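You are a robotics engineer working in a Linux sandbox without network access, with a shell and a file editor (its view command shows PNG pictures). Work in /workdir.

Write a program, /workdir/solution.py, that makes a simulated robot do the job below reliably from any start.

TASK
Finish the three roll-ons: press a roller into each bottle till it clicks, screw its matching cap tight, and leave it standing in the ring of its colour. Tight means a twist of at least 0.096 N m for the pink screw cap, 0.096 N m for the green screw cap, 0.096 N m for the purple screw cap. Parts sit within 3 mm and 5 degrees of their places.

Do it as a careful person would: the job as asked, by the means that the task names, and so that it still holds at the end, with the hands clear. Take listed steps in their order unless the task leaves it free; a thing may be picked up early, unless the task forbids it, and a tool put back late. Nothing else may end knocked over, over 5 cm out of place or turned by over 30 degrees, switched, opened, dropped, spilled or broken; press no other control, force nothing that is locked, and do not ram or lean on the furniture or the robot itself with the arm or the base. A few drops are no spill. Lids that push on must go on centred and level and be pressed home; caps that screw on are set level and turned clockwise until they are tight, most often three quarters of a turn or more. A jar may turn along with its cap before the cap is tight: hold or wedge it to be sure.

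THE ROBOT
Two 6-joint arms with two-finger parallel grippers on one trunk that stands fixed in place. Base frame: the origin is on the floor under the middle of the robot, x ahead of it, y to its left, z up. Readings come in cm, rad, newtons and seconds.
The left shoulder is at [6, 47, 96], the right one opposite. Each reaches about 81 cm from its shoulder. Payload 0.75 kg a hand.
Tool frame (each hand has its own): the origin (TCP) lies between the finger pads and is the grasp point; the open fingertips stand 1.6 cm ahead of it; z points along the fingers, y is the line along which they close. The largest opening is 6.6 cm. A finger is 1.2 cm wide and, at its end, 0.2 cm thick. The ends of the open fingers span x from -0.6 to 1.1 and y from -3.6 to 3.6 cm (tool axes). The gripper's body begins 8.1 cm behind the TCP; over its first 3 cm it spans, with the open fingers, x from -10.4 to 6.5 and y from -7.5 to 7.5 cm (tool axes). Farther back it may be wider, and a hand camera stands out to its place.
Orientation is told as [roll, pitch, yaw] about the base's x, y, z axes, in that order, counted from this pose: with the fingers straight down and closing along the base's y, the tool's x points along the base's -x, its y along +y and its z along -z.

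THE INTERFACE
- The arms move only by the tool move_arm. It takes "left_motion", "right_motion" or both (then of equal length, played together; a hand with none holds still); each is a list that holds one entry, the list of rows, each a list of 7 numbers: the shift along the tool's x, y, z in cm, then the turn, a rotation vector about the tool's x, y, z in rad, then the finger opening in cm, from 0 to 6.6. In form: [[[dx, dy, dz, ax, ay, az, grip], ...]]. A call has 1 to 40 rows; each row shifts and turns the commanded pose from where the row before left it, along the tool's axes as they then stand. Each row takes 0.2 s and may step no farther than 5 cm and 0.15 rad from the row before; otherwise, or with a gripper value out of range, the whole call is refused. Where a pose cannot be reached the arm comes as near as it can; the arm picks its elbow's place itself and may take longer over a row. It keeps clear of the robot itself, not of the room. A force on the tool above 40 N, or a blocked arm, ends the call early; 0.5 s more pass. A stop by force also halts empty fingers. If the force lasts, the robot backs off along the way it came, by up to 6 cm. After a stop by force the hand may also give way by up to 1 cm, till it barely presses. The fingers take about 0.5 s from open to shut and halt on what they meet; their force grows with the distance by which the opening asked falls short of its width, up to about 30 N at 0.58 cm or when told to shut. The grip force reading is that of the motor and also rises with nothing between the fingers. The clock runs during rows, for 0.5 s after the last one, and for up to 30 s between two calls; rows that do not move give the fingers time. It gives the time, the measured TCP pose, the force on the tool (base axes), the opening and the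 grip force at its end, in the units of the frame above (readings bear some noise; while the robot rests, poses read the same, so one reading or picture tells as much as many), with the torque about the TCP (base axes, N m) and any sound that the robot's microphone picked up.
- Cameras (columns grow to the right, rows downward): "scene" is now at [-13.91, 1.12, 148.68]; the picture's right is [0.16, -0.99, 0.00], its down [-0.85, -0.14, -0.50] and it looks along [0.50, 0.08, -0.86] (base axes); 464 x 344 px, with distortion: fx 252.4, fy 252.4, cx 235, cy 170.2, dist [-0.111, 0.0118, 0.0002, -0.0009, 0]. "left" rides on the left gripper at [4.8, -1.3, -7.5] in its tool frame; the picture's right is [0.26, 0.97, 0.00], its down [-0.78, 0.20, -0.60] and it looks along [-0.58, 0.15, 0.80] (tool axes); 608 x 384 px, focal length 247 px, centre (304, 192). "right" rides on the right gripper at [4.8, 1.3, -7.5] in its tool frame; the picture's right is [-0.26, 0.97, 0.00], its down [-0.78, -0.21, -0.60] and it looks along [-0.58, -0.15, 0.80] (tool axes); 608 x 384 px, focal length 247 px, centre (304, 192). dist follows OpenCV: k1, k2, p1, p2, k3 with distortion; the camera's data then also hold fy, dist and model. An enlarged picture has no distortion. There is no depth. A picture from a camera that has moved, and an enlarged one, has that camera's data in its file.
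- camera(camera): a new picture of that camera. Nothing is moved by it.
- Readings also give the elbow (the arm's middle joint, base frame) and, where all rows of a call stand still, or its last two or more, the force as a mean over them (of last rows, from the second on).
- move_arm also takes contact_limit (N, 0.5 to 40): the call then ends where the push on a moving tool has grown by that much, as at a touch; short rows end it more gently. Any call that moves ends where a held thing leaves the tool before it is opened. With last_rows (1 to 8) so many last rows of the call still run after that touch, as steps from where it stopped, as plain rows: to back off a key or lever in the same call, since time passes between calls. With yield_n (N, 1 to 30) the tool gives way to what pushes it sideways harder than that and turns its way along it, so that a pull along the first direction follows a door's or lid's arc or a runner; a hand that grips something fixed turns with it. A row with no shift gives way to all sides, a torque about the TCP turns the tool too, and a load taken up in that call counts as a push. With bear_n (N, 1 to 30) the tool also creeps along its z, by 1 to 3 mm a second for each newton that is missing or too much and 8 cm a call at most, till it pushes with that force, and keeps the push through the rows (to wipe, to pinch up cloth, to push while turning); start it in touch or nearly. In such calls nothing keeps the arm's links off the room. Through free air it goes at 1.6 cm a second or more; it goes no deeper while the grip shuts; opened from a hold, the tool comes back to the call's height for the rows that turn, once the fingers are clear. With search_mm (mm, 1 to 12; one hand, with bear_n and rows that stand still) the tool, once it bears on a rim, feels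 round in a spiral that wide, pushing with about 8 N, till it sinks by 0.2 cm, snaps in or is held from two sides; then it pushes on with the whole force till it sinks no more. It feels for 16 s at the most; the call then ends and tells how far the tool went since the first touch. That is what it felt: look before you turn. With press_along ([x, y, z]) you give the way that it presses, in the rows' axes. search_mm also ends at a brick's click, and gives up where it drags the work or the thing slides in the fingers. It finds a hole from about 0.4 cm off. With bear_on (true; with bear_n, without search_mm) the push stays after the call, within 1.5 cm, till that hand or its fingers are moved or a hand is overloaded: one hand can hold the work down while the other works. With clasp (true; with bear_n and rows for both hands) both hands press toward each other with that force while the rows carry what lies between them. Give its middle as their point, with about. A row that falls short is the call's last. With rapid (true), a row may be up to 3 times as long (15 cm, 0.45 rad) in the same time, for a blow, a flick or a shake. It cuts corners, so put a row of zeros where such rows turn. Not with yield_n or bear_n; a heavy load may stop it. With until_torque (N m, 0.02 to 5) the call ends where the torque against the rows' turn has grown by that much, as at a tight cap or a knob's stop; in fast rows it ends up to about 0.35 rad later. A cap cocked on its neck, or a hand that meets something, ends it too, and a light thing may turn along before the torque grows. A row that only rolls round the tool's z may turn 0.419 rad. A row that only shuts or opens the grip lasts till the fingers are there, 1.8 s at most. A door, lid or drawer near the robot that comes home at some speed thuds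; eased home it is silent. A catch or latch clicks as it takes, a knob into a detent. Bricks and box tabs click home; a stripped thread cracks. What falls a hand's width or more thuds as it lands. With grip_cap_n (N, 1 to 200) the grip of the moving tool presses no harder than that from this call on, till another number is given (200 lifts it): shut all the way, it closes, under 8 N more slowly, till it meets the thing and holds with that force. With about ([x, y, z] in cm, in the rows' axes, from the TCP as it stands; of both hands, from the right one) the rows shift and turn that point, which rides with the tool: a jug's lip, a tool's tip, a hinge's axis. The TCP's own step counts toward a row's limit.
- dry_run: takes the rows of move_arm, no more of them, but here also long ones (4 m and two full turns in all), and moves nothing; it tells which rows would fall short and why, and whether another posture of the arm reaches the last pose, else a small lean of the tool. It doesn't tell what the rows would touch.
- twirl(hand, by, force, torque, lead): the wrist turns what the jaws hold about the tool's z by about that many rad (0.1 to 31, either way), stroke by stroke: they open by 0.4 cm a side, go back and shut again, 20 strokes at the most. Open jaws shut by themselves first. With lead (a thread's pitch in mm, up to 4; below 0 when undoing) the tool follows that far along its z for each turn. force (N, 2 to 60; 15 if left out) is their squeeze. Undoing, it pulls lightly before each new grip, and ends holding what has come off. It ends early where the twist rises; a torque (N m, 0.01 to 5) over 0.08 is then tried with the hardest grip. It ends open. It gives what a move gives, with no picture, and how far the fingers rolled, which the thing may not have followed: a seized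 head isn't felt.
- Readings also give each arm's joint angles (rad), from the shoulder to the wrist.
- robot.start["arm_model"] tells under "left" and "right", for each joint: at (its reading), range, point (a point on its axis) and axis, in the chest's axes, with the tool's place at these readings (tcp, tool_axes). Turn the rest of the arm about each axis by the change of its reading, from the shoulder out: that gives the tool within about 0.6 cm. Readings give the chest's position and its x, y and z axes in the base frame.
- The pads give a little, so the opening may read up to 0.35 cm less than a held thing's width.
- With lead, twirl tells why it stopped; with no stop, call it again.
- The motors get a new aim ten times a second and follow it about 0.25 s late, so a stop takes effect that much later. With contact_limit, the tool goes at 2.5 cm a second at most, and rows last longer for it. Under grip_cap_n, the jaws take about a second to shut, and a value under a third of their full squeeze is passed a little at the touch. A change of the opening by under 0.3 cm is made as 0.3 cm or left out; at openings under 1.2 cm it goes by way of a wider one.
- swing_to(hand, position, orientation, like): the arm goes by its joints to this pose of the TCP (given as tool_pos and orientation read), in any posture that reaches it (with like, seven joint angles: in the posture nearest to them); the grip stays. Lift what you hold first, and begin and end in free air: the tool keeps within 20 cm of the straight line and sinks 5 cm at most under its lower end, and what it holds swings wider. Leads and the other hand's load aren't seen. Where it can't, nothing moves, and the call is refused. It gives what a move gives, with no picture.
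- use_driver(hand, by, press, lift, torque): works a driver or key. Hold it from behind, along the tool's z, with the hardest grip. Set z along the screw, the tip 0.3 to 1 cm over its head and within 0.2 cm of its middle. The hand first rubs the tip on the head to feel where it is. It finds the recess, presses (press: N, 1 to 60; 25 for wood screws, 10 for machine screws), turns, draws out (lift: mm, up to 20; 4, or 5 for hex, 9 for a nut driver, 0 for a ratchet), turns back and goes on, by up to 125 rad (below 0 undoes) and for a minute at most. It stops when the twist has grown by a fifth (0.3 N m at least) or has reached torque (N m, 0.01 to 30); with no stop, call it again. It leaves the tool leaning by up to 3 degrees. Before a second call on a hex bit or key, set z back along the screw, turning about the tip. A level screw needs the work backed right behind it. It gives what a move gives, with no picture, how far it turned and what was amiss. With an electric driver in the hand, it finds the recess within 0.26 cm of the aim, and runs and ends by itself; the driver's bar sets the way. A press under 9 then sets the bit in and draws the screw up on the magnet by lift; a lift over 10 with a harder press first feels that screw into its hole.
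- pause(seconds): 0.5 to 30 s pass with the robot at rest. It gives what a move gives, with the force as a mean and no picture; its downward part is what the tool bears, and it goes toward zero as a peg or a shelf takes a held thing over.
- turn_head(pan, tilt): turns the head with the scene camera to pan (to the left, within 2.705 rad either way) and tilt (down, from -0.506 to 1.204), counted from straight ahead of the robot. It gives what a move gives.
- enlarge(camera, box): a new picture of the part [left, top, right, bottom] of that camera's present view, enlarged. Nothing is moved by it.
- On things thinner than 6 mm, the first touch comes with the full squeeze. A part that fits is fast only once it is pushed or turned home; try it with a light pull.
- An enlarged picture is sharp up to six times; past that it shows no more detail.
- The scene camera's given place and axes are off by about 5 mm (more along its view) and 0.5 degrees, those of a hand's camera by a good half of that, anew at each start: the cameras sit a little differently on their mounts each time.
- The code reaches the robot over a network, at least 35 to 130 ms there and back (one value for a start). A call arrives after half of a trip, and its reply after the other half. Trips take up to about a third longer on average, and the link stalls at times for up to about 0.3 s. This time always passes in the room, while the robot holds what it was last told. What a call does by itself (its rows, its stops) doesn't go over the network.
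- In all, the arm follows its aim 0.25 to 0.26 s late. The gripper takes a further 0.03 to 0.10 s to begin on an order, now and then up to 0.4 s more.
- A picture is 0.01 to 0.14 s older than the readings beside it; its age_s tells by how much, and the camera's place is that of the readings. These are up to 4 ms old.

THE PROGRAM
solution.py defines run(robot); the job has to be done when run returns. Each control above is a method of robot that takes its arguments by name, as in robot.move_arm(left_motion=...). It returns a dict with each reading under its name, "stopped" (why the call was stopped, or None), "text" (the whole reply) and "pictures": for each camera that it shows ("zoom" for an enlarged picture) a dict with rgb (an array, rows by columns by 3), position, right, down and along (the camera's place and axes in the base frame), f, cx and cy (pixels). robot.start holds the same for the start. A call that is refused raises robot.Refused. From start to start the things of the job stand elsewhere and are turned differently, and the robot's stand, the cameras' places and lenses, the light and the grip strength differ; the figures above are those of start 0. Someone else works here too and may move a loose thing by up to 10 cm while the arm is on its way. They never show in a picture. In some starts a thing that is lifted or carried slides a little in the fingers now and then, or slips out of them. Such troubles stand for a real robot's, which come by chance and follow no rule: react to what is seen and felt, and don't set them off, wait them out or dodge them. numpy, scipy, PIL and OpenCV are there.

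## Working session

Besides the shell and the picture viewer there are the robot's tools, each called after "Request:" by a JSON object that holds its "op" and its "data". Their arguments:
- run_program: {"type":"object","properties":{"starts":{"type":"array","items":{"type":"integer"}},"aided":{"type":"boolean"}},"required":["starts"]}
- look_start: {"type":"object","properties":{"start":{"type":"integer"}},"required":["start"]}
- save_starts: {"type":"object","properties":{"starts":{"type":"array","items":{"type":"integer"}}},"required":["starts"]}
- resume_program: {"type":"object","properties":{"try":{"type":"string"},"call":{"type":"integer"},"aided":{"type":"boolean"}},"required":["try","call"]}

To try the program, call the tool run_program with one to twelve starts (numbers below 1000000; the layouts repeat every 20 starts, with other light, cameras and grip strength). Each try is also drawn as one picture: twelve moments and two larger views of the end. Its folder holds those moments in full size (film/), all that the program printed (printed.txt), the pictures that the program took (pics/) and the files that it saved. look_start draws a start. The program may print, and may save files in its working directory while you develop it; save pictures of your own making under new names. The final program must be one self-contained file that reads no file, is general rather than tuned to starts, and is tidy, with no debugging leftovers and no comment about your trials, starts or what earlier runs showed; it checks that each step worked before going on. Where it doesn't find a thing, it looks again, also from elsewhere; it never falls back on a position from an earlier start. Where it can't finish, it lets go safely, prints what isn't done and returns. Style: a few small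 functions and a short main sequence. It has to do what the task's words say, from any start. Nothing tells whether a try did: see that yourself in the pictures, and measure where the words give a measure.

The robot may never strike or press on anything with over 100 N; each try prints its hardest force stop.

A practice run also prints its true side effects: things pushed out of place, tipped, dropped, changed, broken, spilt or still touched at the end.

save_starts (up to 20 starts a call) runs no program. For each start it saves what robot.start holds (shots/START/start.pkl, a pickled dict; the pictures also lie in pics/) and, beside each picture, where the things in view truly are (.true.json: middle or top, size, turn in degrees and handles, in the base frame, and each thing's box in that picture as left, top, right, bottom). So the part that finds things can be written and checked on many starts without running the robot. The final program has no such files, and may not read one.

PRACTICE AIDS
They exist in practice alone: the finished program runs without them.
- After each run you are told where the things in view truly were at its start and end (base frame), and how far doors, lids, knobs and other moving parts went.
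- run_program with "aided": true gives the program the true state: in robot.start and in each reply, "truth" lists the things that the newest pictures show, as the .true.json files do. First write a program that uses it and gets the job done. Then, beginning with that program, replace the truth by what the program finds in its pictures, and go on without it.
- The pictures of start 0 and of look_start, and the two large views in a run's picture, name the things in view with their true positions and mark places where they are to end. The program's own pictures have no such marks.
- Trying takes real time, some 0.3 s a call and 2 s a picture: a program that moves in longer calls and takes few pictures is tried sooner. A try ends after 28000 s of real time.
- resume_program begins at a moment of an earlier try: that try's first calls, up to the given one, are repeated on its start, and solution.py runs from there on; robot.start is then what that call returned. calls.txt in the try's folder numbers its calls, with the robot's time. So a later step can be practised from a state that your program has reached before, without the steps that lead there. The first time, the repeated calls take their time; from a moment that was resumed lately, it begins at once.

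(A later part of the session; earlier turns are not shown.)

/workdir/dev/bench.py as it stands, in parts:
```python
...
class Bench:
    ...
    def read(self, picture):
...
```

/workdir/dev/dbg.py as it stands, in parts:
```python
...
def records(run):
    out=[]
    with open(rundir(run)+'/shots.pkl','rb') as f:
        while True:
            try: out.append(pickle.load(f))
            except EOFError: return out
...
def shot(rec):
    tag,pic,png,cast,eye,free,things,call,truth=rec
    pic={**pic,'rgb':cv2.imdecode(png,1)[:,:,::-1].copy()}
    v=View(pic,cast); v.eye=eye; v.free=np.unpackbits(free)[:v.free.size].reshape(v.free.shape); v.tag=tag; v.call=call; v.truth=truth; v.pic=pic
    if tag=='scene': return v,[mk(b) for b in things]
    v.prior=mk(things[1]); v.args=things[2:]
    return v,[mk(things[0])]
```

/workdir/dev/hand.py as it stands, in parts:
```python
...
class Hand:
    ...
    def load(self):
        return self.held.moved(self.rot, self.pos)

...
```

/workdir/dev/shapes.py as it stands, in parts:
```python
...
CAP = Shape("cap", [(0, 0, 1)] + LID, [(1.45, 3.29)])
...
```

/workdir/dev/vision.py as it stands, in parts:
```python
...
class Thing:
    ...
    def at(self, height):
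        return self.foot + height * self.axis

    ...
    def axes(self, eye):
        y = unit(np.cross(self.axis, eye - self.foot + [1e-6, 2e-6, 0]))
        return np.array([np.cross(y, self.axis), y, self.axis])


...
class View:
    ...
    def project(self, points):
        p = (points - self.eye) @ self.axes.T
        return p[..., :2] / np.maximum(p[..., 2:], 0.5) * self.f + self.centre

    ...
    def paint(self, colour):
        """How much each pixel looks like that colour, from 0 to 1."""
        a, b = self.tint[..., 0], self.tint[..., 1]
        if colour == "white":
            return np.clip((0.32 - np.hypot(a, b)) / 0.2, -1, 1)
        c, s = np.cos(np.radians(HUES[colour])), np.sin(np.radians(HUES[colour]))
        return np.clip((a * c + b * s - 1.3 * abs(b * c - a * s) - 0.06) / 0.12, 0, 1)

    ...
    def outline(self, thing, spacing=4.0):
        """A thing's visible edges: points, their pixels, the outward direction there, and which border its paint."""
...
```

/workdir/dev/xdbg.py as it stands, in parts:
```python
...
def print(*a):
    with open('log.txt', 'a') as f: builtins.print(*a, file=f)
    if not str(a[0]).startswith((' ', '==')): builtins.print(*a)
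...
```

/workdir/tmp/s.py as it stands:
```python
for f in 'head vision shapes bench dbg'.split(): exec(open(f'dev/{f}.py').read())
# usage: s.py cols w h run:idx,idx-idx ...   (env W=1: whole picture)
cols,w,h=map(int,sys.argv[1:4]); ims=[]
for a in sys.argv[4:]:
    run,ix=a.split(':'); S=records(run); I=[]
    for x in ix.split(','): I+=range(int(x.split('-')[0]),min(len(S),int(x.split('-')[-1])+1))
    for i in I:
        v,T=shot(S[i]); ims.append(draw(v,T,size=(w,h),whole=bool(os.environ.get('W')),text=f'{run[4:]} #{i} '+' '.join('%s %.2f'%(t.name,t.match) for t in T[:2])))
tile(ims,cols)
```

```bash
cd /workdir && grep -n -E "^(==|Trouble|Not)" runs/037_start43/log.txt | head -60; echo; grep -n -B14 -A3 "Trouble: the green bottle is not seen" runs/037_start43/log.txt | cut -c1-230 | head -60
```

```text
3:== fit_roller call 8 cpu 3 the purple bottle
30:== set_cap call 67 cpu 12 the purple bottle
52:== screw_cap call 115 cpu 18 the purple bottle
84:== put_in_ring call 204 cpu 24 the purple bottle
108:== fit_roller call 258 cpu 30 the pink bottle
145:== shift call 319 cpu 42 the pink bottle
157:== set_cap call 348 cpu 46 the pink bottle
179:== screw_cap call 398 cpu 52 the pink bottle
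210:== put_in_ring call 486 cpu 58 the pink bottle
216:Trouble: the pink bottle has slipped
217:== clear_hands call 505 cpu 60
222:== put_in_ring call 522 cpu 62 the pink bottle
246:== fit_roller call 577 cpu 68 the green bottle
271:== shift call 632 cpu 79 the green bottle
278:Trouble: the green bottle is not seen where it was
279:== clear_hands call 643 cpu 84
282:== shift call 651 cpu 86 the green bottle
289:Trouble: the green bottle is not seen where it was
290:== clear_hands call 662 cpu 91
293:== shift call 670 cpu 93 the green bottle
300:Trouble: the green bottle is not seen where it was
301:== clear_hands call 681 cpu 98
304:== shift call 689 cpu 100 the green bottle
311:Trouble: the green bottle is not seen where it was
312:== clear_hands call 700 cpu 106
315:== shift call 708 cpu 107 the green bottle
322:Trouble: the green bottle is not seen where it was
323:== clear_hands call 719 cpu 113
326:== shift call 727 cpu 114 the green bottle
333:Trouble: the green bottle is not seen where it was
334:== clear_hands call 738 cpu 120
336:== clear_hands call 742 cpu 120
338:Not done: the green roll-on

264-    lowered 0.87 of 1.32, short 0.45
265-    press 5 l t 911.8 pos [49.27  8.07 84.17] q [1.13 1.01 0.11] lead [ 1 15 -6  3  8  3] F [0.3, -1.4, 13.1] Tz 0.05 op 1.9 
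266-    press 8 l t 913.0 pos [49.25  8.1  84.19] q [1.12 1.02 0.12] lead [ 1 18  4  4  2  1] F [-2.7, 3.3, 11.3] Tz -0.03 op 1.9 
267-    ! 623 move_arm t 914.2 heard: snap
268-    press 11 l t 914.2 pos [49.23  8.13 84.1 ] q [1.12 1.02 0.12] lead [ 3 23  5  6  7  2] F [5.2, -4.0, 17.0] Tz 0.03 op 1.9 heard: snap
269-    release l t 920.4 pos [47.75  8.77 89.89] q [1.14 1.13 0.12] lead [  4 -45  -8   5   2  -3] F [5.6, -4.8, -2.7] Tz -0.05 op 4.5 
270-  #142 c632 survey level 74.4 TIGpu[62.5 -8. ] 0.57 LOAgr[49.3  8.6] 0.40 TIGpi[55.2  0. ] 0.61 CAPgr[ 74.3 -22.8] 0.69 RINgr[57.8 -3.9] 0.32
271-== shift call 632 cpu 79 the green bottle
272-  #143 c636 l LOADED green m 0.45 foot [49.9   9.31 73.89] ax [-0.02 -0.01] moved [ 0.57  0.71 -0.51] tool [ 1.08  0.77 15.96]
273-  #144 c637 l LOADED green m 0.47 foot [49.93  9.38 74.02] ax [-0.04 -0.02] moved [0.08 0.09 0.13] tool [ 1.05  0.85 15.8 ]
274-  #145 c639 l LOADED green m 0.40 foot [49.52 10.   74.41] ax [-0.01 -0.01] moved [0.19 1.4  0.02] tool [ 1.12 -1.12 17.58]
275-  #146 c640 l LOADED green m 0.45 foot [49.54  9.77 73.65] ax [ 0.02 -0.02] moved [ 0.05 -0.21 -0.76] tool [ 1.14 -1.29 18.41]
276-  #147 c642 l LOADED green m 0.43 foot [50.24  9.5  74.19] ax [-0.03 -0.03] moved [ 0.91  0.9  -0.2 ] tool [-0.04  2.99 17.86]
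277-  #148 c643 l LOADED green m 0.42 foot [50.2   9.49 74.15] ax [-0.02 -0.03] moved [ 0.03  0.05 -0.04] tool [ 0.01  2.96 17.93]
278:Trouble: the green bottle is not seen where it was
279-== clear_hands call 643 cpu 84
280-    release l t 944.5 pos [44.9   9.87 97.37] q [1.1  1.33 0.03] lead [ -1 -43 -21   2   9  -3] F [0.5, -0.2, -3.3] Tz -0.02 op 5.5 
281-  #149 c651 survey level 74.3 TIGpu[62.5 -8. ] 0.52 LOAgr[49.4  8.7] 0.38 TIGpi[55.3  0.1] 0.57 CAPgr[ 74.3 -22.7] 0.82 RINgr[57.8 -3.8] 0.28
282-== shift call 651 cpu 86 the green bottle
283-  #150 c655 l LOADED green m 0.50 foot [49.95  9.58 74.04] ax [-0.04 -0.05] moved [ 0.58  0.86 -0.19] tool [ 1.2   0.92 16.02]
284-  #151 c656 l LOADED green m 0.39 foot [49.89  9.5  73.98] ax [-0.02 -0.03] moved [ 0.01  0.01 -0.06] tool [ 1.17  0.83 16.05]
285-  #152 c658 l LOADED green m 0.47 foot [49.75  9.92 73.95] ax [-0.03 -0.02] moved [ 0.37  1.19 -0.28] tool [ 1.13 -1.07 18.16]
286-  #153 c659 l LOADED green m 0.38 foot [49.83 10.   73.45] ax [-0.02 -0.05] moved [ 0.14  0.12 -0.49] tool [ 1.26 -0.98 18.71]
287-  #154 c661 l LOADED green m 0.44 foot [50.3   9.62 74.07] ax [-0.04 -0.04] moved [ 0.92  0.89 -0.16] tool [-0.19  2.98 17.89]
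288-  #155 c662 l LOADED green m 0.47 foot [50.18  9.68 74.15] ax [-0.02 -0.05] moved [-0.04  0.15  0.08] tool [-0.08  2.95 17.81]
289:Trouble: the green bottle is not seen where it was
290-== clear_hands call 662 cpu 91
291-    release l t 969.3 pos [45.22 10.15 97.44] q [1.08 1.36 0.03] lead [ -1 -46 -16   1   7   1] F [1.3, -0.3, -2.7] Tz 0.04 op 5.5 
292-  #156 c670 survey level 74.3 TIGpu[62.5 -8.2] 0.48 LOAgr[49.4  8.5] 0.39 TIGpi[55.3 -0.1] 0.58 CAPgr[ 74.2 -22.9] 0.47 RINgr[57.9 -4.1] 0.21
293-== shift call 670 cpu 93 the green bottle
294-  #157 c674 l LOADED green m 0.48 foot [49.89  9.62 74.04] ax [-0.02 -0.06] moved [ 0.49  1.15 -0.3 ] tool [ 1.48  1.31 16.05]
295-  #158 c675 l LOADED green m 0.42 foot [49.97  9.39 74.02] ax [-0.04 -0.02] moved [ 0.13 -0.12 -0.02] tool [ 1.26  1.19 16.08]
296-  #159 c677 l LOADED green m 0.45 foot [49.66  9.78 73.46] ax [ 0.01 -0.03] moved [ 0.25  1.31 -0.88] tool [ 0.89 -0.76 18.65]
297-  #160 c678 l LOADED green m 0.37 foot [49.84  9.86 73.8 ] ax [-0.04 -0.02] moved [0.17 0.14 0.34] tool [ 0.79 -0.59 18.38]
298-  #161 c680 l LOADED green m 0.45 foot [50.39  9.37 74.15] ax [-0.03  0.01] moved [ 0.98  0.9  -0.19] tool [ 0.37  3.3  18.5 ]
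299-  #162 c681 l LOADED green m 0.45 foot [50.34  9.75 74.23] ax [-0.02 -0.06] moved [0.   0.36 0.08] tool [ 0.68  3.57 18.41]
300:Trouble: the green bottle is not seen where it was
301-== clear_hands call 681 cpu 98
302-    release l t 994.7 pos [45.01  9.71 98.35] q [1.07 1.36 0.04] lead [  0 -44 -10   3  -3   1] F [0.6, -0.6, -3.8] Tz -0.01 op 5.5 
303-  #163 c689 survey level 74.4 TIGpu[62.5 -8. ] 0.57 LOAgr[49.3  8.6] 0.37 TIGpi[55.3  0.1] 0.62 CAPgr[ 74.3 -22.8] 0.72 RINgr[57.9 -3.9] 0.30
304-== shift call 689 cpu 100 the green bottle
305-  #164 c693 l LOADED green m 0.46 foot [50.01  9.45 73.99] ax [-0.04 -0.02] moved [ 0.68  0.84 -0.39] tool [ 1.01  1.07 16.28]
306-  #165 c694 l LOADED green m 0.42 foot [50.03  9.45 73.98] ax [-0.04 -0.02] moved [ 0.1   0.05 -0.01] tool [ 0.97  1.09 16.26]
307-  #166 c696 l LOADED green m 0.41 foot [49.63 10.04 74.48] ax [-0.03 -0.01] moved [0.3  1.42 0.1 ] tool [ 0.96 -0.61 17.86]
308-  #167 c697 l LOADED green m 0.45 foot [49.74  9.79 73.76] ax [-0.01 -0.01] moved [ 0.16 -0.22 -0.73] tool [ 0.89 -0.73 18.67]
309-  #168 c699 l LOADED green m 0.45 foot [50.41  9.41 74.2 ] ax [-0.04  0.01] moved [ 1.07  0.79 -0.19] tool [ 0.16  3.42 18.48]
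310-  #169 c700 l LOADED green m 0.45 foot [50.35  9.85 74.35] ax [-0.04 -0.07] moved [0.01 0.44 0.15] tool [ 0.51  3.72 18.32]
311:Trouble: the green bottle is not seen where it was
312-== clear_hands call 700 cpu 106
313-    release l t 1020.1 pos [45.    9.55 98.03] q [1.07 1.35 0.04] lead [  1 -44 -17   0   4   0] F [0.8, -1.7, -3.2] Tz -0.02 op 5.5 
314-  #170 c708 survey level 74.3 TIGpu[62.5 -8. ] 0.53 LOAgr[49.3  8.7] 0.37 TIGpi[55.3  0.1] 0.58 CAPgr[ 74.3 -22.7] 0.87 RINgr[57.8 -3.8] 0.38
315-== shift call 708 cpu 107 the green bottle
316-  #171 c712 l LOADED green m 0.43 foot [49.94  9.41 73.96] ax [-0.04 -0.03] moved [ 0.64  0.68 -0.36] tool [ 0.83  0.86 15.99]
317-  #172 c713 l LOADED green m 0.43 foot [49.91  9.38 73.99] ax [-0.04 -0.02] moved [0.04 0.02 0.04] tool [ 0.8   0.82 15.92]
318-  #173 c715 l LOADED green m 0.46 foot [49.65  9.77 73.59] ax [ 0.01 -0.02] moved [ 0.35  1.04 -0.73] tool [ 1.09 -0.95 18.48]
319-  #174 c716 l LOADED green m 0.42 foot [50.02  9.81 73.87] ax [-0.07 -0.01] moved [0.36 0.08 0.29] tool [ 0.84 -0.69 18.29]
320-  #175 c718 l LOADED green m 0.45 foot [50.34  9.46 74.12] ax [-0.03 -0.02] moved [ 1.03  0.73 -0.19] tool [ 0.44  3.18 18.09]
321-  #176 c719 l LOADED green m 0.42 foot [50.34  9.65 74.19] ax [-0.03 -0.05] moved [0.05 0.23 0.06] tool [ 0.55  3.33 18.  ]
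322:Trouble: the green bottle is not seen where it was
323-== clear_hands call 719 cpu 113
```

```bash
cd /workdir && grep -n -E "^(==|Trouble|Not)|survey|true" runs/037_start45/log.txt | cut -c1-260 | head -120
```

```text
1:  #0 c5 survey level 73.9 OPEpu[40.1  8.2] 0.39 OPEgr[48.9  8.5] 0.41 OPEpi[40.9 16.8] 0.31 CAPpu[ 65.3 -18.7] 0.61 CAPgr[ 74.9 -22.1] 0.63 CAPpi[ 65.4 -27.6] 0.70 RINpu[61.4 -8. ] 0.20 RINgr[57.7 -4.1] 0.16 RINpi[53.8 -0.2] 0.15 CUPwh[30.4  4.9] 0.24 CUPwh[
2:  #1 c8 survey level 74.0 OPEpu[40.1  8.2] 0.34 OPEgr[48.9  8.5] 0.37 OPEpi[40.8 16.8] 0.28 CAPpu[ 65.3 -18.7] 0.69 CAPgr[ 74.8 -22.1] 0.66 CAPpi[ 65.4 -27.6] 0.74 RINpu[61.3 -8. ] 0.19 RINgr[57.5 -4.1] 0.27 RINpi[53.8 -0.2] 0.23 CUPwh[30.5  4.9] 0.28 CUPwh[
3:== fit_roller call 8 cpu 3 the purple bottle
30:  #16 c72 survey level 74.0 LOApu[40.   8.1] 0.42 OPEgr[48.8  8.5] 0.35 OPEpi[40.8 16.8] 0.31 CAPpu[ 65.3 -18.7] 0.64 CAPgr[ 74.8 -22.1] 0.61 CAPpi[ 65.3 -27.5] 0.71 RINpu[61.3 -8. ] 0.21 RINgr[57.5 -4.1] 0.16 RINpi[53.8 -0.2] 0.16 CUPwh[30.4  4.9] 0.29 CUP
31:== set_cap call 72 cpu 12 the purple bottle
51:  #31 c127 survey level 73.9 LOOpu[40.2  8.1] 0.52 OPEgr[49.   8.5] 0.31 OPEpi[40.9 16.9] 0.34 CAPgr[ 75.  -22.1] 0.63 CAPpi[ 65.6 -27.6] 0.70 RINpu[61.5 -8. ] 0.20 RINgr[57.7 -4.1] 0.18 RINpi[53.9 -0.2] 0.15 CUPwh[30.5  4.9] 0.27 CUPwh[34.3  0.9] 0.25
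52:        true purple screw cap [39.8, 7.1, 83.5] yaw -11.0 tilt 0
53:== screw_cap call 127 cpu 18 the purple bottle
71:Trouble: it found no way there; nothing moved
72:== clear_hands call 161 cpu 20
76:  #36 c171 survey level 73.7 LOOpu[40.1  7.8] 0.56 OPEgr[48.7  8.5] 0.28 OPEpi[40.7 16.8] 0.39 CAPgr[ 74.5 -22.1] 0.81 CAPpi[ 65.2 -27.6] 0.80 RINpu[61.1 -8.1] 0.23 RINgr[57.4 -4.1] 0.25 RINpi[53.7 -0.2] 0.20 CUPwh[34.1  0.9] 0.31 CUPwh[30.3  4.9] 0.25
77:        true lavender bottle [39.9, 6.7, 78.7] yaw -57.0 tilt 0
78:        true purple screw cap [39.9, 6.7, 83.2] yaw 14.0 tilt 0
79:== screw_cap call 171 cpu 22 the purple bottle
97:Trouble: it found no way there; nothing moved
98:== clear_hands call 206 cpu 25
102:  #41 c215 survey level 74.2 LOOpu[40.3  7.2] 0.35 OPEgr[49.1  8.5] 0.27 OPEpi[40.8 16.7] 0.26 CAPpi[ 65.7 -27.7] 0.47 RINpu[61.6 -8. ] 0.14 RINgr[57.8 -4.2] 0.15 RINpi[54.  -0.3] 0.13 CUPwh[34.3  0.8] 0.26 CUPwh[30.5  4.7] 0.25
103:        true lavender bottle [39.8, 6.2, 78.7] yaw 172.0 tilt 0
104:        true purple screw cap [39.8, 6.2, 83.1] yaw 41.0 tilt 0
105:== screw_cap call 215 cpu 26 the purple bottle
134:  #50 c295 survey level 74.2 TIGpu[40.2  7.1] 0.35 OPEgr[49.   8.5] 0.27 OPEpi[40.8 16.7] 0.29 CAPgr[ 75.2 -22.2] 0.48 CAPpi[ 65.7 -27.6] 0.50 RINpu[61.5 -8.1] 0.17 RINgr[57.7 -4.2] 0.15 RINpi[53.9 -0.3] 0.16 CUPwh[34.3  0.8] 0.26 CUPwh[30.5  4.7] 0.23
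135:== put_in_ring call 295 cpu 32 the purple bottle
155:  #65 c354 survey level 74.2 TIGpu[63.1 -7.9] 0.43 OPEgr[49.   8.4] 0.33 OPEpi[40.8 16.7] 0.27 CAPpi[ 65.6 -27.6] 0.49 RINgr[58.1 -4.1] 0.14 RINpi[54.2 -0.3] 0.16 CUPwh[34.4  0.8] 0.22 CUPwh[30.6  4.8] 0.22
156:        true counter stand [57.4, -5.1, 76.2] yaw -45.0 tilt 0
157:        true lavender bottle [61.3, -8.8, 79.7] yaw 179.0 tilt 0
158:        true purple screw cap [61.3, -8.8, 84.1] yaw 37.0 tilt 0
159:  #66 c357 survey level 74.1 TIGpu[62.8 -7.9] 0.47 OPEgr[48.8  8.5] 0.42 OPEpi[40.8 16.8] 0.27 CAPgr[ 74.7 -22. ] 0.67 CAPpi[ 65.3 -27.6] 0.74 RINgr[57.8 -4. ] 0.37 RINpi[54.  -0.2] 0.27 CUPwh[30.3  4.9] 0.26 CUPwh[34.2  0.9] 0.26
160:== fit_roller call 357 cpu 39 the pink bottle
186:  #81 c416 survey level 74.0 TIGpu[62.8 -7.9] 0.48 OPEgr[48.8  8.5] 0.39 LOApi[40.7 16.7] 0.31 CAPgr[ 74.7 -22.1] 0.68 CAPpi[ 65.4 -27.6] 0.79 RINgr[57.9 -4. ] 0.32 RINpi[54.  -0.2] 0.27 CUPwh[30.4  4.9] 0.24
187:== shift call 416 cpu 48 the pink bottle
197:  #86 c443 survey level 74.0 TIGpu[62.9 -7.9] 0.47 OPEgr[48.9  8.5] 0.39 LOApi[38.9 10.8] 0.29 CAPgr[ 74.7 -22.1] 0.73 CAPpi[ 65.4 -27.6] 0.78 RINgr[57.9 -4. ] 0.35 RINpi[54.1 -0.2] 0.29 CUPwh[30.4  4.9] 0.23
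198:        true rose bottle [38.6, 9.8, 78.7] yaw -55.0 tilt 0
199:== set_cap call 443 cpu 52 the pink bottle
227:  #107 c518 survey level 74.0 TIGpu[62.9 -7.9] 0.46 OPEgr[48.9  8.5] 0.40 LOOpi[38.8 10.9] 0.35 CAPgr[ 74.9 -22.1] 0.65 RINgr[57.9 -4. ] 0.27 RINpi[54.1 -0.2] 0.23 CUPwh[30.5  4.9] 0.24
228:        true pink screw cap [38.5, 9.8, 83.5] yaw -3.0 tilt 0
229:== screw_cap call 518 cpu 59 the pink bottle
247:Trouble: it found no way there; nothing moved
248:== clear_hands call 554 cpu 61
252:  #112 c563 survey level 73.7 TIGpu[62.8 -7.9] 0.48 OPEgr[48.7  8.5] 0.39 LOOpi[38.6 10.7] 0.32 CAPgr[ 74.6 -22.1] 0.84 RINgr[57.7 -4.1] 0.22 RINpi[53.9 -0.2] 0.16 CUPwh[30.3  4.9] 0.33
253:        true pink screw cap [38.4, 9.7, 83.2] yaw 26.0 tilt 0
254:== screw_cap call 563 cpu 63 the pink bottle
272:Trouble: it found no way there; nothing moved
273:== clear_hands call 598 cpu 66
277:  #117 c607 survey level 74.2 TIGpu[63.  -7.9] 0.40 OPEgr[49.   8.4] 0.36 LOOpi[38.4 10.4] 0.26 RINgr[58.2 -4.1] 0.16 RINpi[54.3 -0.3] 0.15 CUPwh[30.5  4.8] 0.22
278:        true rose bottle [38.1, 9.5, 78.7] yaw 164.0 tilt 0
279:        true pink screw cap [38.1, 9.5, 83.1] yaw 52.0 tilt 0
280:== screw_cap call 607 cpu 67 the pink bottle
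309:  #126 c676 survey level 74.2 TIGpu[63.  -7.9] 0.44 OPEgr[49.   8.5] 0.35 TIGpi[38.7 10.3] 0.30 CAPgr[ 74.8 -22.1] 0.51 RINgr[58.  -4.1] 0.19 RINpi[54.2 -0.3] 0.17 CUPwh[30.6  4.8] 0.23
310:        true rose bottle [38.3, 9.3, 78.7] yaw -166.0 tilt 0
311:        true pink screw cap [38.3, 9.3, 83.1] yaw 69.0 tilt 0
312:== put_in_ring call 676 cpu 74 the pink bottle
332:  #141 c740 survey level 74.3 TIGpu[63.  -7.8] 0.45 OPEgr[48.9  8.4] 0.34 TIGpi[55.3  0.2] 0.52 CAPgr[ 75.  -22.1] 0.53 RINgr[58.1 -3.7] 0.24 CUPwh[30.5  4.8] 0.23
333:        true counter stand [57.6, -4.8, 76.2] yaw -46.0 tilt 0
334:        true rose bottle [53.9, -0.9, 79.7] yaw 179.0 tilt 0
335:        true pink screw cap [53.9, -0.9, 84.1] yaw 55.0 tilt 0
336:  #142 c743 survey level 74.0 TIGpu[63.  -7.8] 0.46 OPEgr[48.9  8.5] 0.42 TIGpi[55.4  0.2] 0.52 CAPgr[ 74.8 -22.1] 0.60 RINgr[58.1 -3.7] 0.18 CUPwh[30.4  4.9] 0.26
337:== fit_roller call 743 cpu 80 the green bottle
363:  #157 c800 survey level 74.1 TIGpu[62.9 -7.7] 0.45 LOAgr[48.9  8.2] 0.39 TIGpi[55.3  0.2] 0.54 CAPgr[ 74.8 -22.1] 0.60 RINgr[58.  -3.7] 0.19
364:        true mint bottle [48.6, 7.1, 78.7] yaw -43.0 tilt 0
365:== shift call 800 cpu 88 the green bottle
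375:  #162 c835 survey level 74.0 TIGpu[63.  -7.8] 0.45 LOAgr[41.2  8.8] 0.36 TIGpi[55.3  0.2] 0.52 CAPgr[ 74.9 -22.1] 0.59 RINgr[58.1 -3.7] 0.19
376:        true mint bottle [40.8, 7.8, 78.7] yaw -49.0 tilt 0
377:== set_cap call 835 cpu 91 the green bottle
378:== shift call 835 cpu 91 the green cap
384:Trouble: the green cap is not seen where it was
385:== clear_hands call 844 cpu 92
388:  #166 c853 survey level 73.7 TIGpu[62.8 -7.8] 0.48 LOAgr[41.1  8.8] 0.39 TIGpi[55.2  0.1] 0.51 CAPgr[ 82.3 -16.6] 0.76 RINgr[57.9 -3.8] 0.29
389:        true green screw cap [81.9, -17.7, 76.6] yaw -44.0 tilt 0
390:== set_cap call 853 cpu 93 the green bottle
391:== shift call 853 cpu 94 the green cap
404:Trouble: the fingers missed the green cap
405:== clear_hands call 890 cpu 95
409:  #171 c899 survey level 74.3 TIGpu[62.8 -8.1] 0.33 LOAgr[41.   8.7] 0.42 TIGpi[55. -0.] 0.46 RINgr[57.6 -3.9] 0.11
410:        true counter stand [57.2, -5.1, 76.2] yaw -47.0 tilt 0
411:        true rose bottle [53.5, -1.1, 79.7] yaw 178.0 tilt 0
412:        true lavender bottle [60.9, -9.0, 79.7] yaw 176.0 tilt 0
413:        true pink screw cap [53.5, -1.1, 84.1] yaw 54.0 tilt 0
414:        true green screw cap [81.3, -18.3, 76.6] yaw -45.0 tilt 0
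415:        true purple screw cap [60.9, -9.0, 84.1] yaw 35.0 tilt 0
416:  #172 c902 survey level 74.3 TIGpu[62.7 -8.1] 0.35 LOOgr[41.   8.7] 0.24 TIGpi[55.1 -0. ] 0.49 RINgr[57.8 -4. ] 0.12
417:== screw_cap call 902 cpu 98 the green bottle
421:Trouble: the green bottle is not seen where it was
422:== clear_hands call 909 cpu 99
424:  #176 c917 survey level 74.0 TIGpu[62.5 -8.1] 0.45 LOOgr[40.9  8.8] 0.23 TIGpi[55. -0.] 0.53 CAPgr[ 81.8 -17.1] 0.55 RINgr[57.7 -3.9] 0.25
425:  #177 c920 survey level 74.0 TIGpu[62.4 -8.1] 0.46 LOAgr[40.9  8.8] 0.37 TIGpi[55. -0.] 0.54 CAPgr[ 81.9 -17.1] 0.57 RINgr[57.7 -4. ] 0.26
426:== set_cap call 920 cpu 102 the green bottle
427:== shift call 920 cpu 102 the green cap
436:Trouble: the fingers missed the green cap
437:== clear_hands call 954 cpu 103
439:  #182 c963 survey level 74.2 TIGpu[ 55.6 -11.6] 0.47 LOAgr[37.3  8.5] 0.34 TIGpi[49.5 -2.4] 0.51 CAPgr[ 73.  -23.7] 0.76 RINgr[51.6 -6.8] 0.17
440:        true counter stand [51.7, -8.0, 76.2] yaw -56.0 tilt 0
441:        true rose bottle [48.7, -3.4, 79.7] yaw 169.0 tilt 0
442:        true mint bottle [37.4, 7.5, 78.7] yaw -59.0 tilt 0
443:        true lavender bottle [54.7, -12.5, 79.7] yaw 167.0 tilt 0
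444:        true pink screw cap [48.7, -3.4, 84.1] yaw 44.0 tilt 0
445:        true green screw cap [73.3, -24.9, 76.6] yaw -54.0 tilt 0
446:        true purple screw cap [54.7, -12.5, 84.1] yaw 25.0 tilt 0
447:== set_cap call 963 cpu 105 the green bottle
467:  #197 c1019 survey level 74.1 TIGpu[ 55.6 -11.6] 0.49 LOOgr[37.5  8.9] 0.41 TIGpi[49.6 -2.4] 0.50 RINgr[51.6 -6.8] 0.18
468:        true mint bottle [37.6, 8.0, 78.7] yaw -59.0 tilt 0
469:        true green screw cap [37.6, 8.0, 83.5] yaw -8.0 tilt 0
470:== screw_cap call 1019 cpu 110 the green bottle
499:  #206 c1105 survey level 74.1 TIGpu[ 55.7 -11.6] 0.48 TIGgr[37.8  8.7] 0.42 TIGpi[49.7 -2.5] 0.51 RINgr[51.7 -6.8] 0.13
500:        true mint bottle [37.9, 7.7, 78.7] yaw -64.0 tilt 0
501:        true green screw cap [37.9, 7.7, 83.1] yaw 174.0 tilt 0
502:== put_in_ring call 1105 cpu 115 the green bottle
522:  #221 c1156 survey level 74.3 TIGpu[ 55.5 -11.3] 0.47 TIGgr[52.5 -6.8] 0.54 TIGpi[49.6 -2.2] 0.49
523:        true counter stand [51.9, -7.7, 76.2] yaw -57.0 tilt 0
524:        true rose bottle [48.9, -3.2, 79.7] yaw 169.0 tilt 0
525:        true mint bottle [51.9, -7.7, 79.7] yaw -82.0 tilt 0
526:        true lavender bottle [54.8, -12.2, 79.7] yaw 167.0 tilt 0
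527:        true pink screw cap [48.9, -3.2, 84.1] yaw 44.0 tilt 0
528:        true green screw cap [51.9, -7.7, 84.1] yaw 156.0 tilt 0
529:        true purple screw cap [54.8, -12.2, 84.1] yaw 26.0 tilt 0
530:== clear_hands call 1156 cpu 124
```

```bash
cd /workdir && python tmp/s.py 3 520 400 037_start43:143-148 && sed -n '60,75p;386,408p;426,438p' runs/037_start45/log.txt | cut -c1-250; grep -n "no way" runs/037_start45/calls.txt | head -3; sed -n '160,163p' runs/037_start45/calls.txt | cut -c1-400
```

```text
    press 10 l t 195.7 pos [39.44  6.1  84.73] q [1.24 1.16 2.94] lead [ 2  9  1  3  0 -1] F [-1.5, 1.0, 9.0] Tz 0.04 op 2.75 
    press 11 l t 197.9 pos [39.37  6.04 84.68] q [1.24 1.16 2.21] lead [ 3 10  4  0 -2 -2] F [0.7, -0.2, 11.8] Tz 0.02 op 2.74 
    press 11 l t 200.1 pos [39.28  6.02 84.63] q [1.24 1.16 1.49] lead [ 1 11  2 -1  0 -2] F [-3.3, 5.8, 11.2] Tz 0.01 op 2.73 
    press 11 l t 202.2 pos [39.28  6.11 84.56] q [1.24 1.16 0.77] lead [ 0 11  1 -1 -3 -7] F [-1.2, 0.2, 14.8] Tz 0.05 op 2.73 
    press 11 l t 204.4 pos [39.34  6.17 84.56] q [1.24 1.16 0.04] lead [ 0 13  0  2 -7 -8] F [-3.8, 4.8, 10.1] Tz 0.06 op 2.74 
    press 11 l t 206.6 pos [39.51  6.13 84.51] q [ 1.24  1.16 -0.68] lead [ 3 12  0  3 -3 -6] F [-1.0, 2.0, 12.9] Tz 0.04 op 2.73 
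    press 11 l t 208.7 pos [39.54  6.06 84.48] q [ 1.24  1.16 -1.41] lead [ 4  9  6  4 -5 -7] F [-3.6, 6.7, 12.1] Tz 0.02 op 2.73 
    press 11 l t 210.9 pos [39.54  6.03 84.45] q [ 1.24  1.16 -2.13] lead [  4   6  11   5  -6 -11] F [2.8, -1.7, 11.3] Tz 0.0 op 2.73 
    press 11 l t 213.1 pos [39.58  5.95 84.39] q [ 1.24  1.15 -2.86] lead [ 6  4 14  3 -1 -7] F [6.6, -6.0, 14.9] Tz -0.04 op 2.73 
    grip l t 232.4 pos [39.64  6.01 84.45] q [1.24 1.14 2.9 ] lead [ -3 -41  -8   2   3  -5] F [2.1, -2.7, 0.3] Tz 0.01 op 2.74 
    wind_back l t 232.4 pos [39.64  6.01 84.45] q [1.24 1.14 2.9 ] lead [ -3 -41  -8   2   3  -5] F [2.1, -2.7, 0.3] Tz 0.01 op 2.74 
Trouble: it found no way there; nothing moved
== clear_hands call 161 cpu 20
    lower l t 236.4 pos [39.69  5.82 84.4 ] q [1.25 1.13 2.9 ] lead [-5  9 -2  0 -4 -5] F [-5.4, 4.9, 8.7] Tz 0.02 op 2.74 
    lowered 0.05 of 2.14, short 2.09
    release l t 241.2 pos [39.43  6.25 90.52] q [1.19 1.27 2.9 ] lead [ -4 -42 -14   1   1  -2] F [-1.2, 1.1, -3.9] Tz 0.0 op 4.74 
    release r t 1248.0 pos [ 65.54 -27.57  83.77] q [ 1.55  0.04 -1.08] lead [   1  -64   16  440  -10 -438] F [5.8, 0.7, -4.3] Tz 0.08 op 5.47 
    ! 849 move_arm t 1250.6 right hand out of reach, approached as far as the arm can: row 2 (row 2: the arm can't take that pose from this posture; short by 2.0 cm and 0.0 rad)
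  #166 c853 survey level 73.7 TIGpu[62.8 -7.8] 0.48 LOAgr[41.1  8.8] 0.39 TIGpi[55.2  0.1] 0.51 CAPgr[ 82.3 -16.6] 0.76 RINgr[57.9 -3.8] 0.29
        true green screw cap [81.9, -17.7, 76.6] yaw -44.0 tilt 0
== set_cap call 853 cpu 93 the green bottle
== shift call 853 cpu 94 the green cap
  #167 c857 r CAP green m 0.98 foot [ 82.39 -17.35  75.47] ax [-0.01 -0.02] moved [ 0.1  -0.74  1.85] tool [-3.84 -1.07 16.66]
  #168 c858 r CAP green m 0.94 foot [ 82.36 -17.37  75.51] ax [-0.01 -0.02] moved [-0.01  0.03  0.03] tool [-3.8  -1.07 16.62]
    ! 860 move_arm t 1265.8 right hand out of reach, approached as far as the arm can: row 2 (row 2: joint 2 at its end (1 is at the shoulder); short by 0.8 cm and 0.035 rad)
  #169 c867 r CAP green m 0.94 foot [ 81.85 -18.06  75.79] ax [-0.02 -0.02] moved [-0.45 -0.59  0.43] tool [-12.18  -0.04  14.8 ]
    ! 869 move_arm t 1286.9 right hand out of reach, approached as far as the arm can: row 17 (row 17: the arm would meet the robot's body; short by 0.3 cm and 0.0 rad)
    ! 870 move_arm t 1287.7 right hand out of reach, approached as far as the arm can: row 1 (row 1: the arm would meet the robot's body; short by 1.0 cm and 0.0 rad)
  #170 c878 r CAP green m 0.91 foot [ 81.71 -18.14  75.63] ax [-0.02 -0.02] moved [-0.12 -0.05  0.2 ] tool [-12.5    0.15   9.07]
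    ! 881 move_arm t 1321.6 right hand out of reach, approached as far as the arm can: row 5 (row 5: the arm would meet the robot's body; short by 0.5 cm and 0.0 rad)
    ! 882 move_arm t 1322.4 right hand out of reach, approached as far as the arm can: row 1 (row 1: the arm would meet the robot's body; short by 1.0 cm and 0.0 rad)
    ! 888 move_arm t 1347.3 right hand out of reach, approached as far as the arm can: row 5 (row 5: the arm would meet the robot's body; short by 0.9 cm and 0.0 rad)
    ! 889 move_arm t 1348.0 right hand out of reach, approached as far as the arm can: row 1 (row 1: the arm would meet the robot's body; short by 1.0 cm and 0.0 rad)
    openings [('l', 5.08), ('r', 0.0)]
Trouble: the fingers missed the green cap
== clear_hands call 890 cpu 95
    ! 893 move_arm t 1353.1 right hand out of reach, approached as far as the arm can: row 2 (row 2: the arm would meet the robot's body; short by 1.5 cm and 0.0 rad)
    release r t 1353.1 pos [ 27.48 -38.68  79.15] q [ 2.93 -0.43 -0.01] lead [  0 -59   6  11  -6   8] F [2.6, -1.2, -4.3] Tz 0.01 op 5.55 right hand out of reach, approached as far as the arm can: row 2 (row 2: the arm would meet the robot's body; s
    ! 894 move_arm t 1354.0 right hand out of reach, approached as far as the arm can: row 2 (row 2: the arm would meet the robot's body; short by 1.7 cm and 0.0 rad)
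== set_cap call 920 cpu 102 the green bottle
== shift call 920 cpu 102 the green cap
  #178 c924 r CAP green m 0.98 foot [ 81.47 -17.96  75.55] ax [-0.01 -0.02] moved [-0.43 -0.84  1.63] tool [-12.05  -0.48  13.56]
  #179 c925 r CAP green m 0.97 foot [ 81.44 -17.95  75.56] ax [-0.01 -0.03] moved [-0.    0.06  0.01] tool [-12.03  -0.48  13.53]
  #180 c934 r CAP green m 0.97 foot [ 81.52 -18.01  75.59] ax [-0.01 -0.03] moved [ 0.11 -0.03  0.33] tool [-11.08  -0.27  12.51]
    ! 936 move_arm t 1414.4 right hand out of reach, approached as far as the arm can: row 2 (row 2: joint 2 at its end (1 is at the shoulder); short by 0.5 cm and 0.035 rad)
  #181 c943 r CAP green m 0.97 foot [ 81.28 -18.26  75.54] ax [-0.01 -0.03] moved [-0.2  -0.17  0.25] tool [-12.32  -0.18   8.05]
    ! 949 move_arm t 1439.0 right hand out of reach, approached as far as the arm can: row 15 (row 15: the arm would meet the robot's body; short by 0.9 cm and 0.0 rad)
    ! 950 move_arm t 1439.7 right hand out of reach, approached as far as the arm can: row 1 (row 1: the arm would meet the robot's body; short by 0.9 cm and 0.0 rad)
    openings [('l', 5.48), ('r', 0.0)]
Trouble: the fingers missed the green cap
== clear_hands call 954 cpu 103
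    release r t 1457.5 pos [ 63.27 -24.79  83.19] q [0.91 1.07 0.01] lead [ -8 -65 -30   0  23  -2] F [10.4, 4.0, -2.7] Tz 0.03 op 5.45 
160 231.1 s move_arm
161 232.4 s move_arm
162 235.1 s move_arm
163 236.4 s move_arm
```

View /workdir/tmp/a.png

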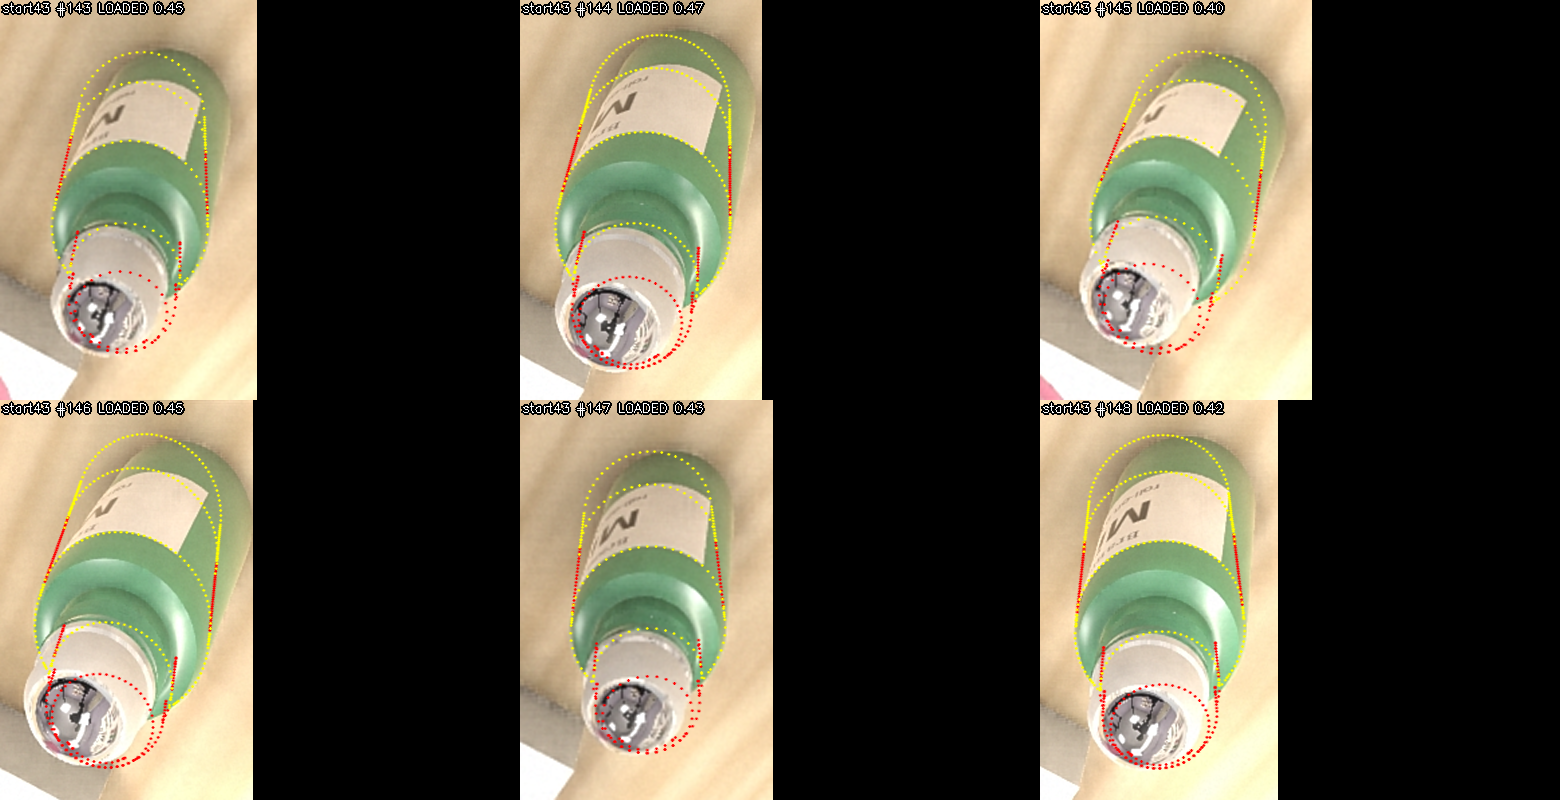

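```bash
cd /workdir && cat tmp/s.py; cat tmp/ms.py; python - <<'E'
import json
d=json.load(open('shots/0/pics/000_scene.true.json')) if __import__('os').path.exists('shots/0/pics/000_scene.true.json') else None
import glob
print(glob.glob('shots/0/*'),glob.glob('shots/0/pics/*'))
for t in (d if isinstance(d,list) else d.get('things',d)):
    if 'board' in t['name'] or 'stand' in t['name']: print(t)
import pickle
s=pickle.load(open('shots/0/start.pkl','rb')); print(s['arm_model']['right']['range'])
E
```

```text
for f in 'head vision shapes bench dbg'.split(): exec(open(f'dev/{f}.py').read())
# usage: s.py cols w h run:idx,idx-idx ...   (env W=1: whole picture)
cols,w,h=map(int,sys.argv[1:4]); ims=[]
for a in sys.argv[4:]:
    run,ix=a.split(':'); S=records(run); I=[]
    for x in ix.split(','): I+=range(int(x.split('-')[0]),min(len(S),int(x.split('-')[-1])+1))
    for i in I:
        v,T=shot(S[i]); ims.append(draw(v,T,size=(w,h),whole=bool(os.environ.get('W')),text=f'{run[4:]} #{i} '+' '.join('%s %.2f'%(t.name,t.match) for t in T[:2])))
tile(ims,cols)
import re,sys,glob,numpy as np,collections
D=collections.defaultdict(list)
for d in sorted(glob.glob('runs/%s*'%sys.argv[1])):
    by={}
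    for l in open(d+'/log.txt'):
        if l.startswith('=='): step=l.split()[1]
        m=re.match(r'  #(\d+) c(\d+) ([lr]) (\w+) (\w+) m ([\d.]+) foot.*?tool \[(.*?)\]',l)
        if m: k=(int(m[2]),step,m[4],m[3]); by[k]=max(by.get(k,0),float(m[6]))
    for k,v in by.items(): D[k[1:]].append(v)
for k,v in sorted(D.items()): print(*k,len(v),np.round(np.percentile(v,[0,2,10,50,90]),2))
['shots/0/start.pkl', 'shots/0/pics'] ['shots/0/pics/000_scene.png', 'shots/0/pics/000_left.json', 'shots/0/pics/000_left.png', 'shots/0/pics/000_scene.json', 'shots/0/pics/000_scene.true.json', 'shots/0/pics/000_right.true.json', 'shots/0/pics/000_right.png', 'shots/0/pics/000_left.true.json', 'shots/0/pics/000_right.json']
{'name': 'counter stand', 'centre': [56.5, -4.4, 76.2], 'size': [17.6, 6.4, 2.6], 'yaw': -47.0, 'tilt': 0, 'foot_top_z': [74.9, 77.5], 'box': [254, 97, 301, 130]}
{'name': 'roll-on kit board', 'centre': [53.9, -6.8, 74.9], 'size': [64.0, 32.0, 1.8], 'yaw': -47.0, 'tilt': 0, 'foot_top_z': [74.0, 75.8], 'box': [191, 70, 368, 191]}
[[-3.05433, 3.05433], [-1.81514, 1.22173], [0.0, 0.0], [0.03491, 3.10669], [-3.05433, 3.05433], [-1.8326, 2.19911], [-3.05433, 3.05433]]
```

```bash
cd /workdir && python - <<'E'
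import glob,re,numpy as np
n=0
for f in sorted(glob.glob('runs/03[2-7]_*/log.txt')):
    t=open(f).read(); n+=1
    caps={}
    out=[]
    prev=''
    for l in t.split('\n'):
        if l.startswith('=='): prev=l
        if 'survey' in l:
            for c,x,y in re.findall(r'CAP(\w\w)\[\s*(-?[\d.]+)\s+(-?[\d.]+)\s*\]',l):
                p=np.array([float(x),float(y)])
                if c in caps and np.linalg.norm(p-caps[c])>1.5 and 'clear' in prev: out.append((c,np.round(p-caps[c],1).tolist(),'r %.1f'%np.linalg.norm(p-[6,-47])))
                caps[c]=p
    print(f[5:16],out)
E
```

```text
034_start33 []
035_start27 []
035_start28 []
035_start31 []
035_start34 [('pi', [7.9, -0.2], 'r 70.0')]
035_start35 []
035_start36 [('pu', [9.3, 0.5], 'r 72.5')]
035_start37 [('gr', [-3.0, 7.0], 'r 69.6')]
035_start38 []
035_start39 []
035_start40 []
036_start41 [('pi', [5.3, 4.2], 'r 67.2')]
037_start42 []
037_start43 []
037_start44 []
037_start45 [('gr', [7.4, 5.5], 'r 82.1'), ('gr', [-8.9, -6.6], 'r 70.9')]
037_start46 [('pi', [-3.3, 7.6], 'r 62.1')]
037_start47 []
037_start48 [('pu', [6.7, -0.4], 'r 70.6')]
037_start49 []
037_start50 []
037_start51 []
037_start52 [('pu', [6.1, 3.5], 'r 72.4')]
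037_start53 [('pi', [3.2, 8.6], 'r 67.6')]
```

```bash
cd /workdir && cat dev/dbg.py && cat > tmp/p1.py <<'E'
for f in 'head vision shapes bench dbg'.split(): exec(open(f'dev/{f}.py').read())
ims=[]
for run,i in [('037_start43',144),('037_start43',147),('037_start44',None),('037_start42',None)]:
    S=records(run)
    if i is None: i=[k for k,s in enumerate(S) if s[6] and s[6][0][0]=='LOADED' and s[6][0][1]=='green' and s[0]=='left'][1]
    v,T=shot(S[i]); t=T[0]
    px=v.outline(t)[1]; lo=np.maximum(px.min(0)-40,0).astype(int); hi=(px.max(0)+40).astype(int)
    crop=lambda a:a[lo[1]:hi[1],lo[0]:hi[0]]
    p=v.paint('green')
    print(run,i,v.cast,t.match)
    for h in (0.3,0.8,1.5,5.7):
        q=t.at(h)+1.6*t.axes(v.eye)[0]; u=v.project(q).astype(int); tt=v.tint[u[1]-2:u[1]+3,u[0]-2:u[0]+3].mean((0,1)); print('  h',h,tt.round(2),'hue %.0f'%np.degrees(np.arctan2(tt[1],tt[0])),v.rgb[u[1],u[0]])
    for im in (crop(v.rgb).astype(np.uint8),np.repeat((crop(p)*255).astype(np.uint8)[...,None],3,2)):
        ims.append(cv2.resize(im,(200,320)))
cv2.imwrite('tmp/a.png',np.hstack(ims)[:,:,::-1])
E
python tmp/p1.py
```

```text
import pickle,json,glob,sys,os
np.set_printoptions(precision=2,suppress=True,linewidth=200)
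def draw(v,things,z=2,pad=25,size=None,text='',whole=False):
    H,W=v.free.shape
    if whole or not things: lo,hi=np.array([0,0]),np.array([W,H])
    else:
        us=np.vstack([v.outline(t)[1] for t in things])
        lo=np.clip(us.min(0)-pad,0,[W-10,H-10]).astype(int); hi=np.maximum(np.clip(us.max(0)+pad,0,[W,H]).astype(int),lo+10)
    if size: z=min(size[0]/(hi-lo)[0],size[1]/(hi-lo)[1])
    im=cv2.resize(v.rgb[lo[1]:hi[1],lo[0]:hi[0],::-1].astype(np.uint8),None,fx=z,fy=z,interpolation=cv2.INTER_CUBIC)
    for t in things:
        P,u,n,pa=v.outline(t); fr=v.sample(v.free,u)>0
        for a,b,c in zip((u-lo+.5)*z-.5,pa,fr): cv2.circle(im,tuple((a*16).astype(int)),12,(255,0,0) if not c else (0,255,255) if b else (0,0,255),-1,cv2.LINE_AA,4)
    if size:
        c=np.zeros((size[1],size[0],3),np.uint8); c[:min(size[1],im.shape[0]),:min(size[0],im.shape[1])]=im[:size[1],:size[0]]; im=c
    for i,l in enumerate(text.split('\n')): cv2.putText(im,l,(2,12+13*i),0,.42,(0,0,0),3); cv2.putText(im,l,(2,12+13*i),0,.42,(255,255,255),1)
    return im
def tile(ims,cols,out='tmp/a.png'):
    ims=list(ims)
    while len(ims)%cols: ims.append(np.zeros_like(ims[0]))
    cv2.imwrite(out,np.vstack([np.hstack(ims[i:i+cols]) for i in range(0,len(ims),cols)]))
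def rundir(run): return glob.glob(f'runs/{run}')[0] if os.path.isdir(f'runs/{run}') else sorted(glob.glob(f'runs/{run}*'))[0]
def records(run):
    out=[]
    with open(rundir(run)+'/shots.pkl','rb') as f:
        while True:
            try: out.append(pickle.load(f))
            except EOFError: return out
def mk(b):
    t=Thing(globals()[b[0]],*b[1:4]); t.match=b[4]; t.name=b[0]; return t
def shot(rec):
    tag,pic,png,cast,eye,free,things,call,truth=rec
    pic={**pic,'rgb':cv2.imdecode(png,1)[:,:,::-1].copy()}
    v=View(pic,cast); v.eye=eye; v.free=np.unpackbits(free)[:v.free.size].reshape(v.free.shape); v.tag=tag; v.call=call; v.truth=truth; v.pic=pic
    if tag=='scene': return v,[mk(b) for b in things]
    v.prior=mk(things[1]); v.args=things[2:]
    return v,[mk(things[0])]Traceback (most recent call last):
  File "/workdir/tmp/p1.py", line 10, in <module>
    print(run,i,v.cast,t.match)
                ^^^^^^
AttributeError: 'View' object has no attribute 'cast'
```

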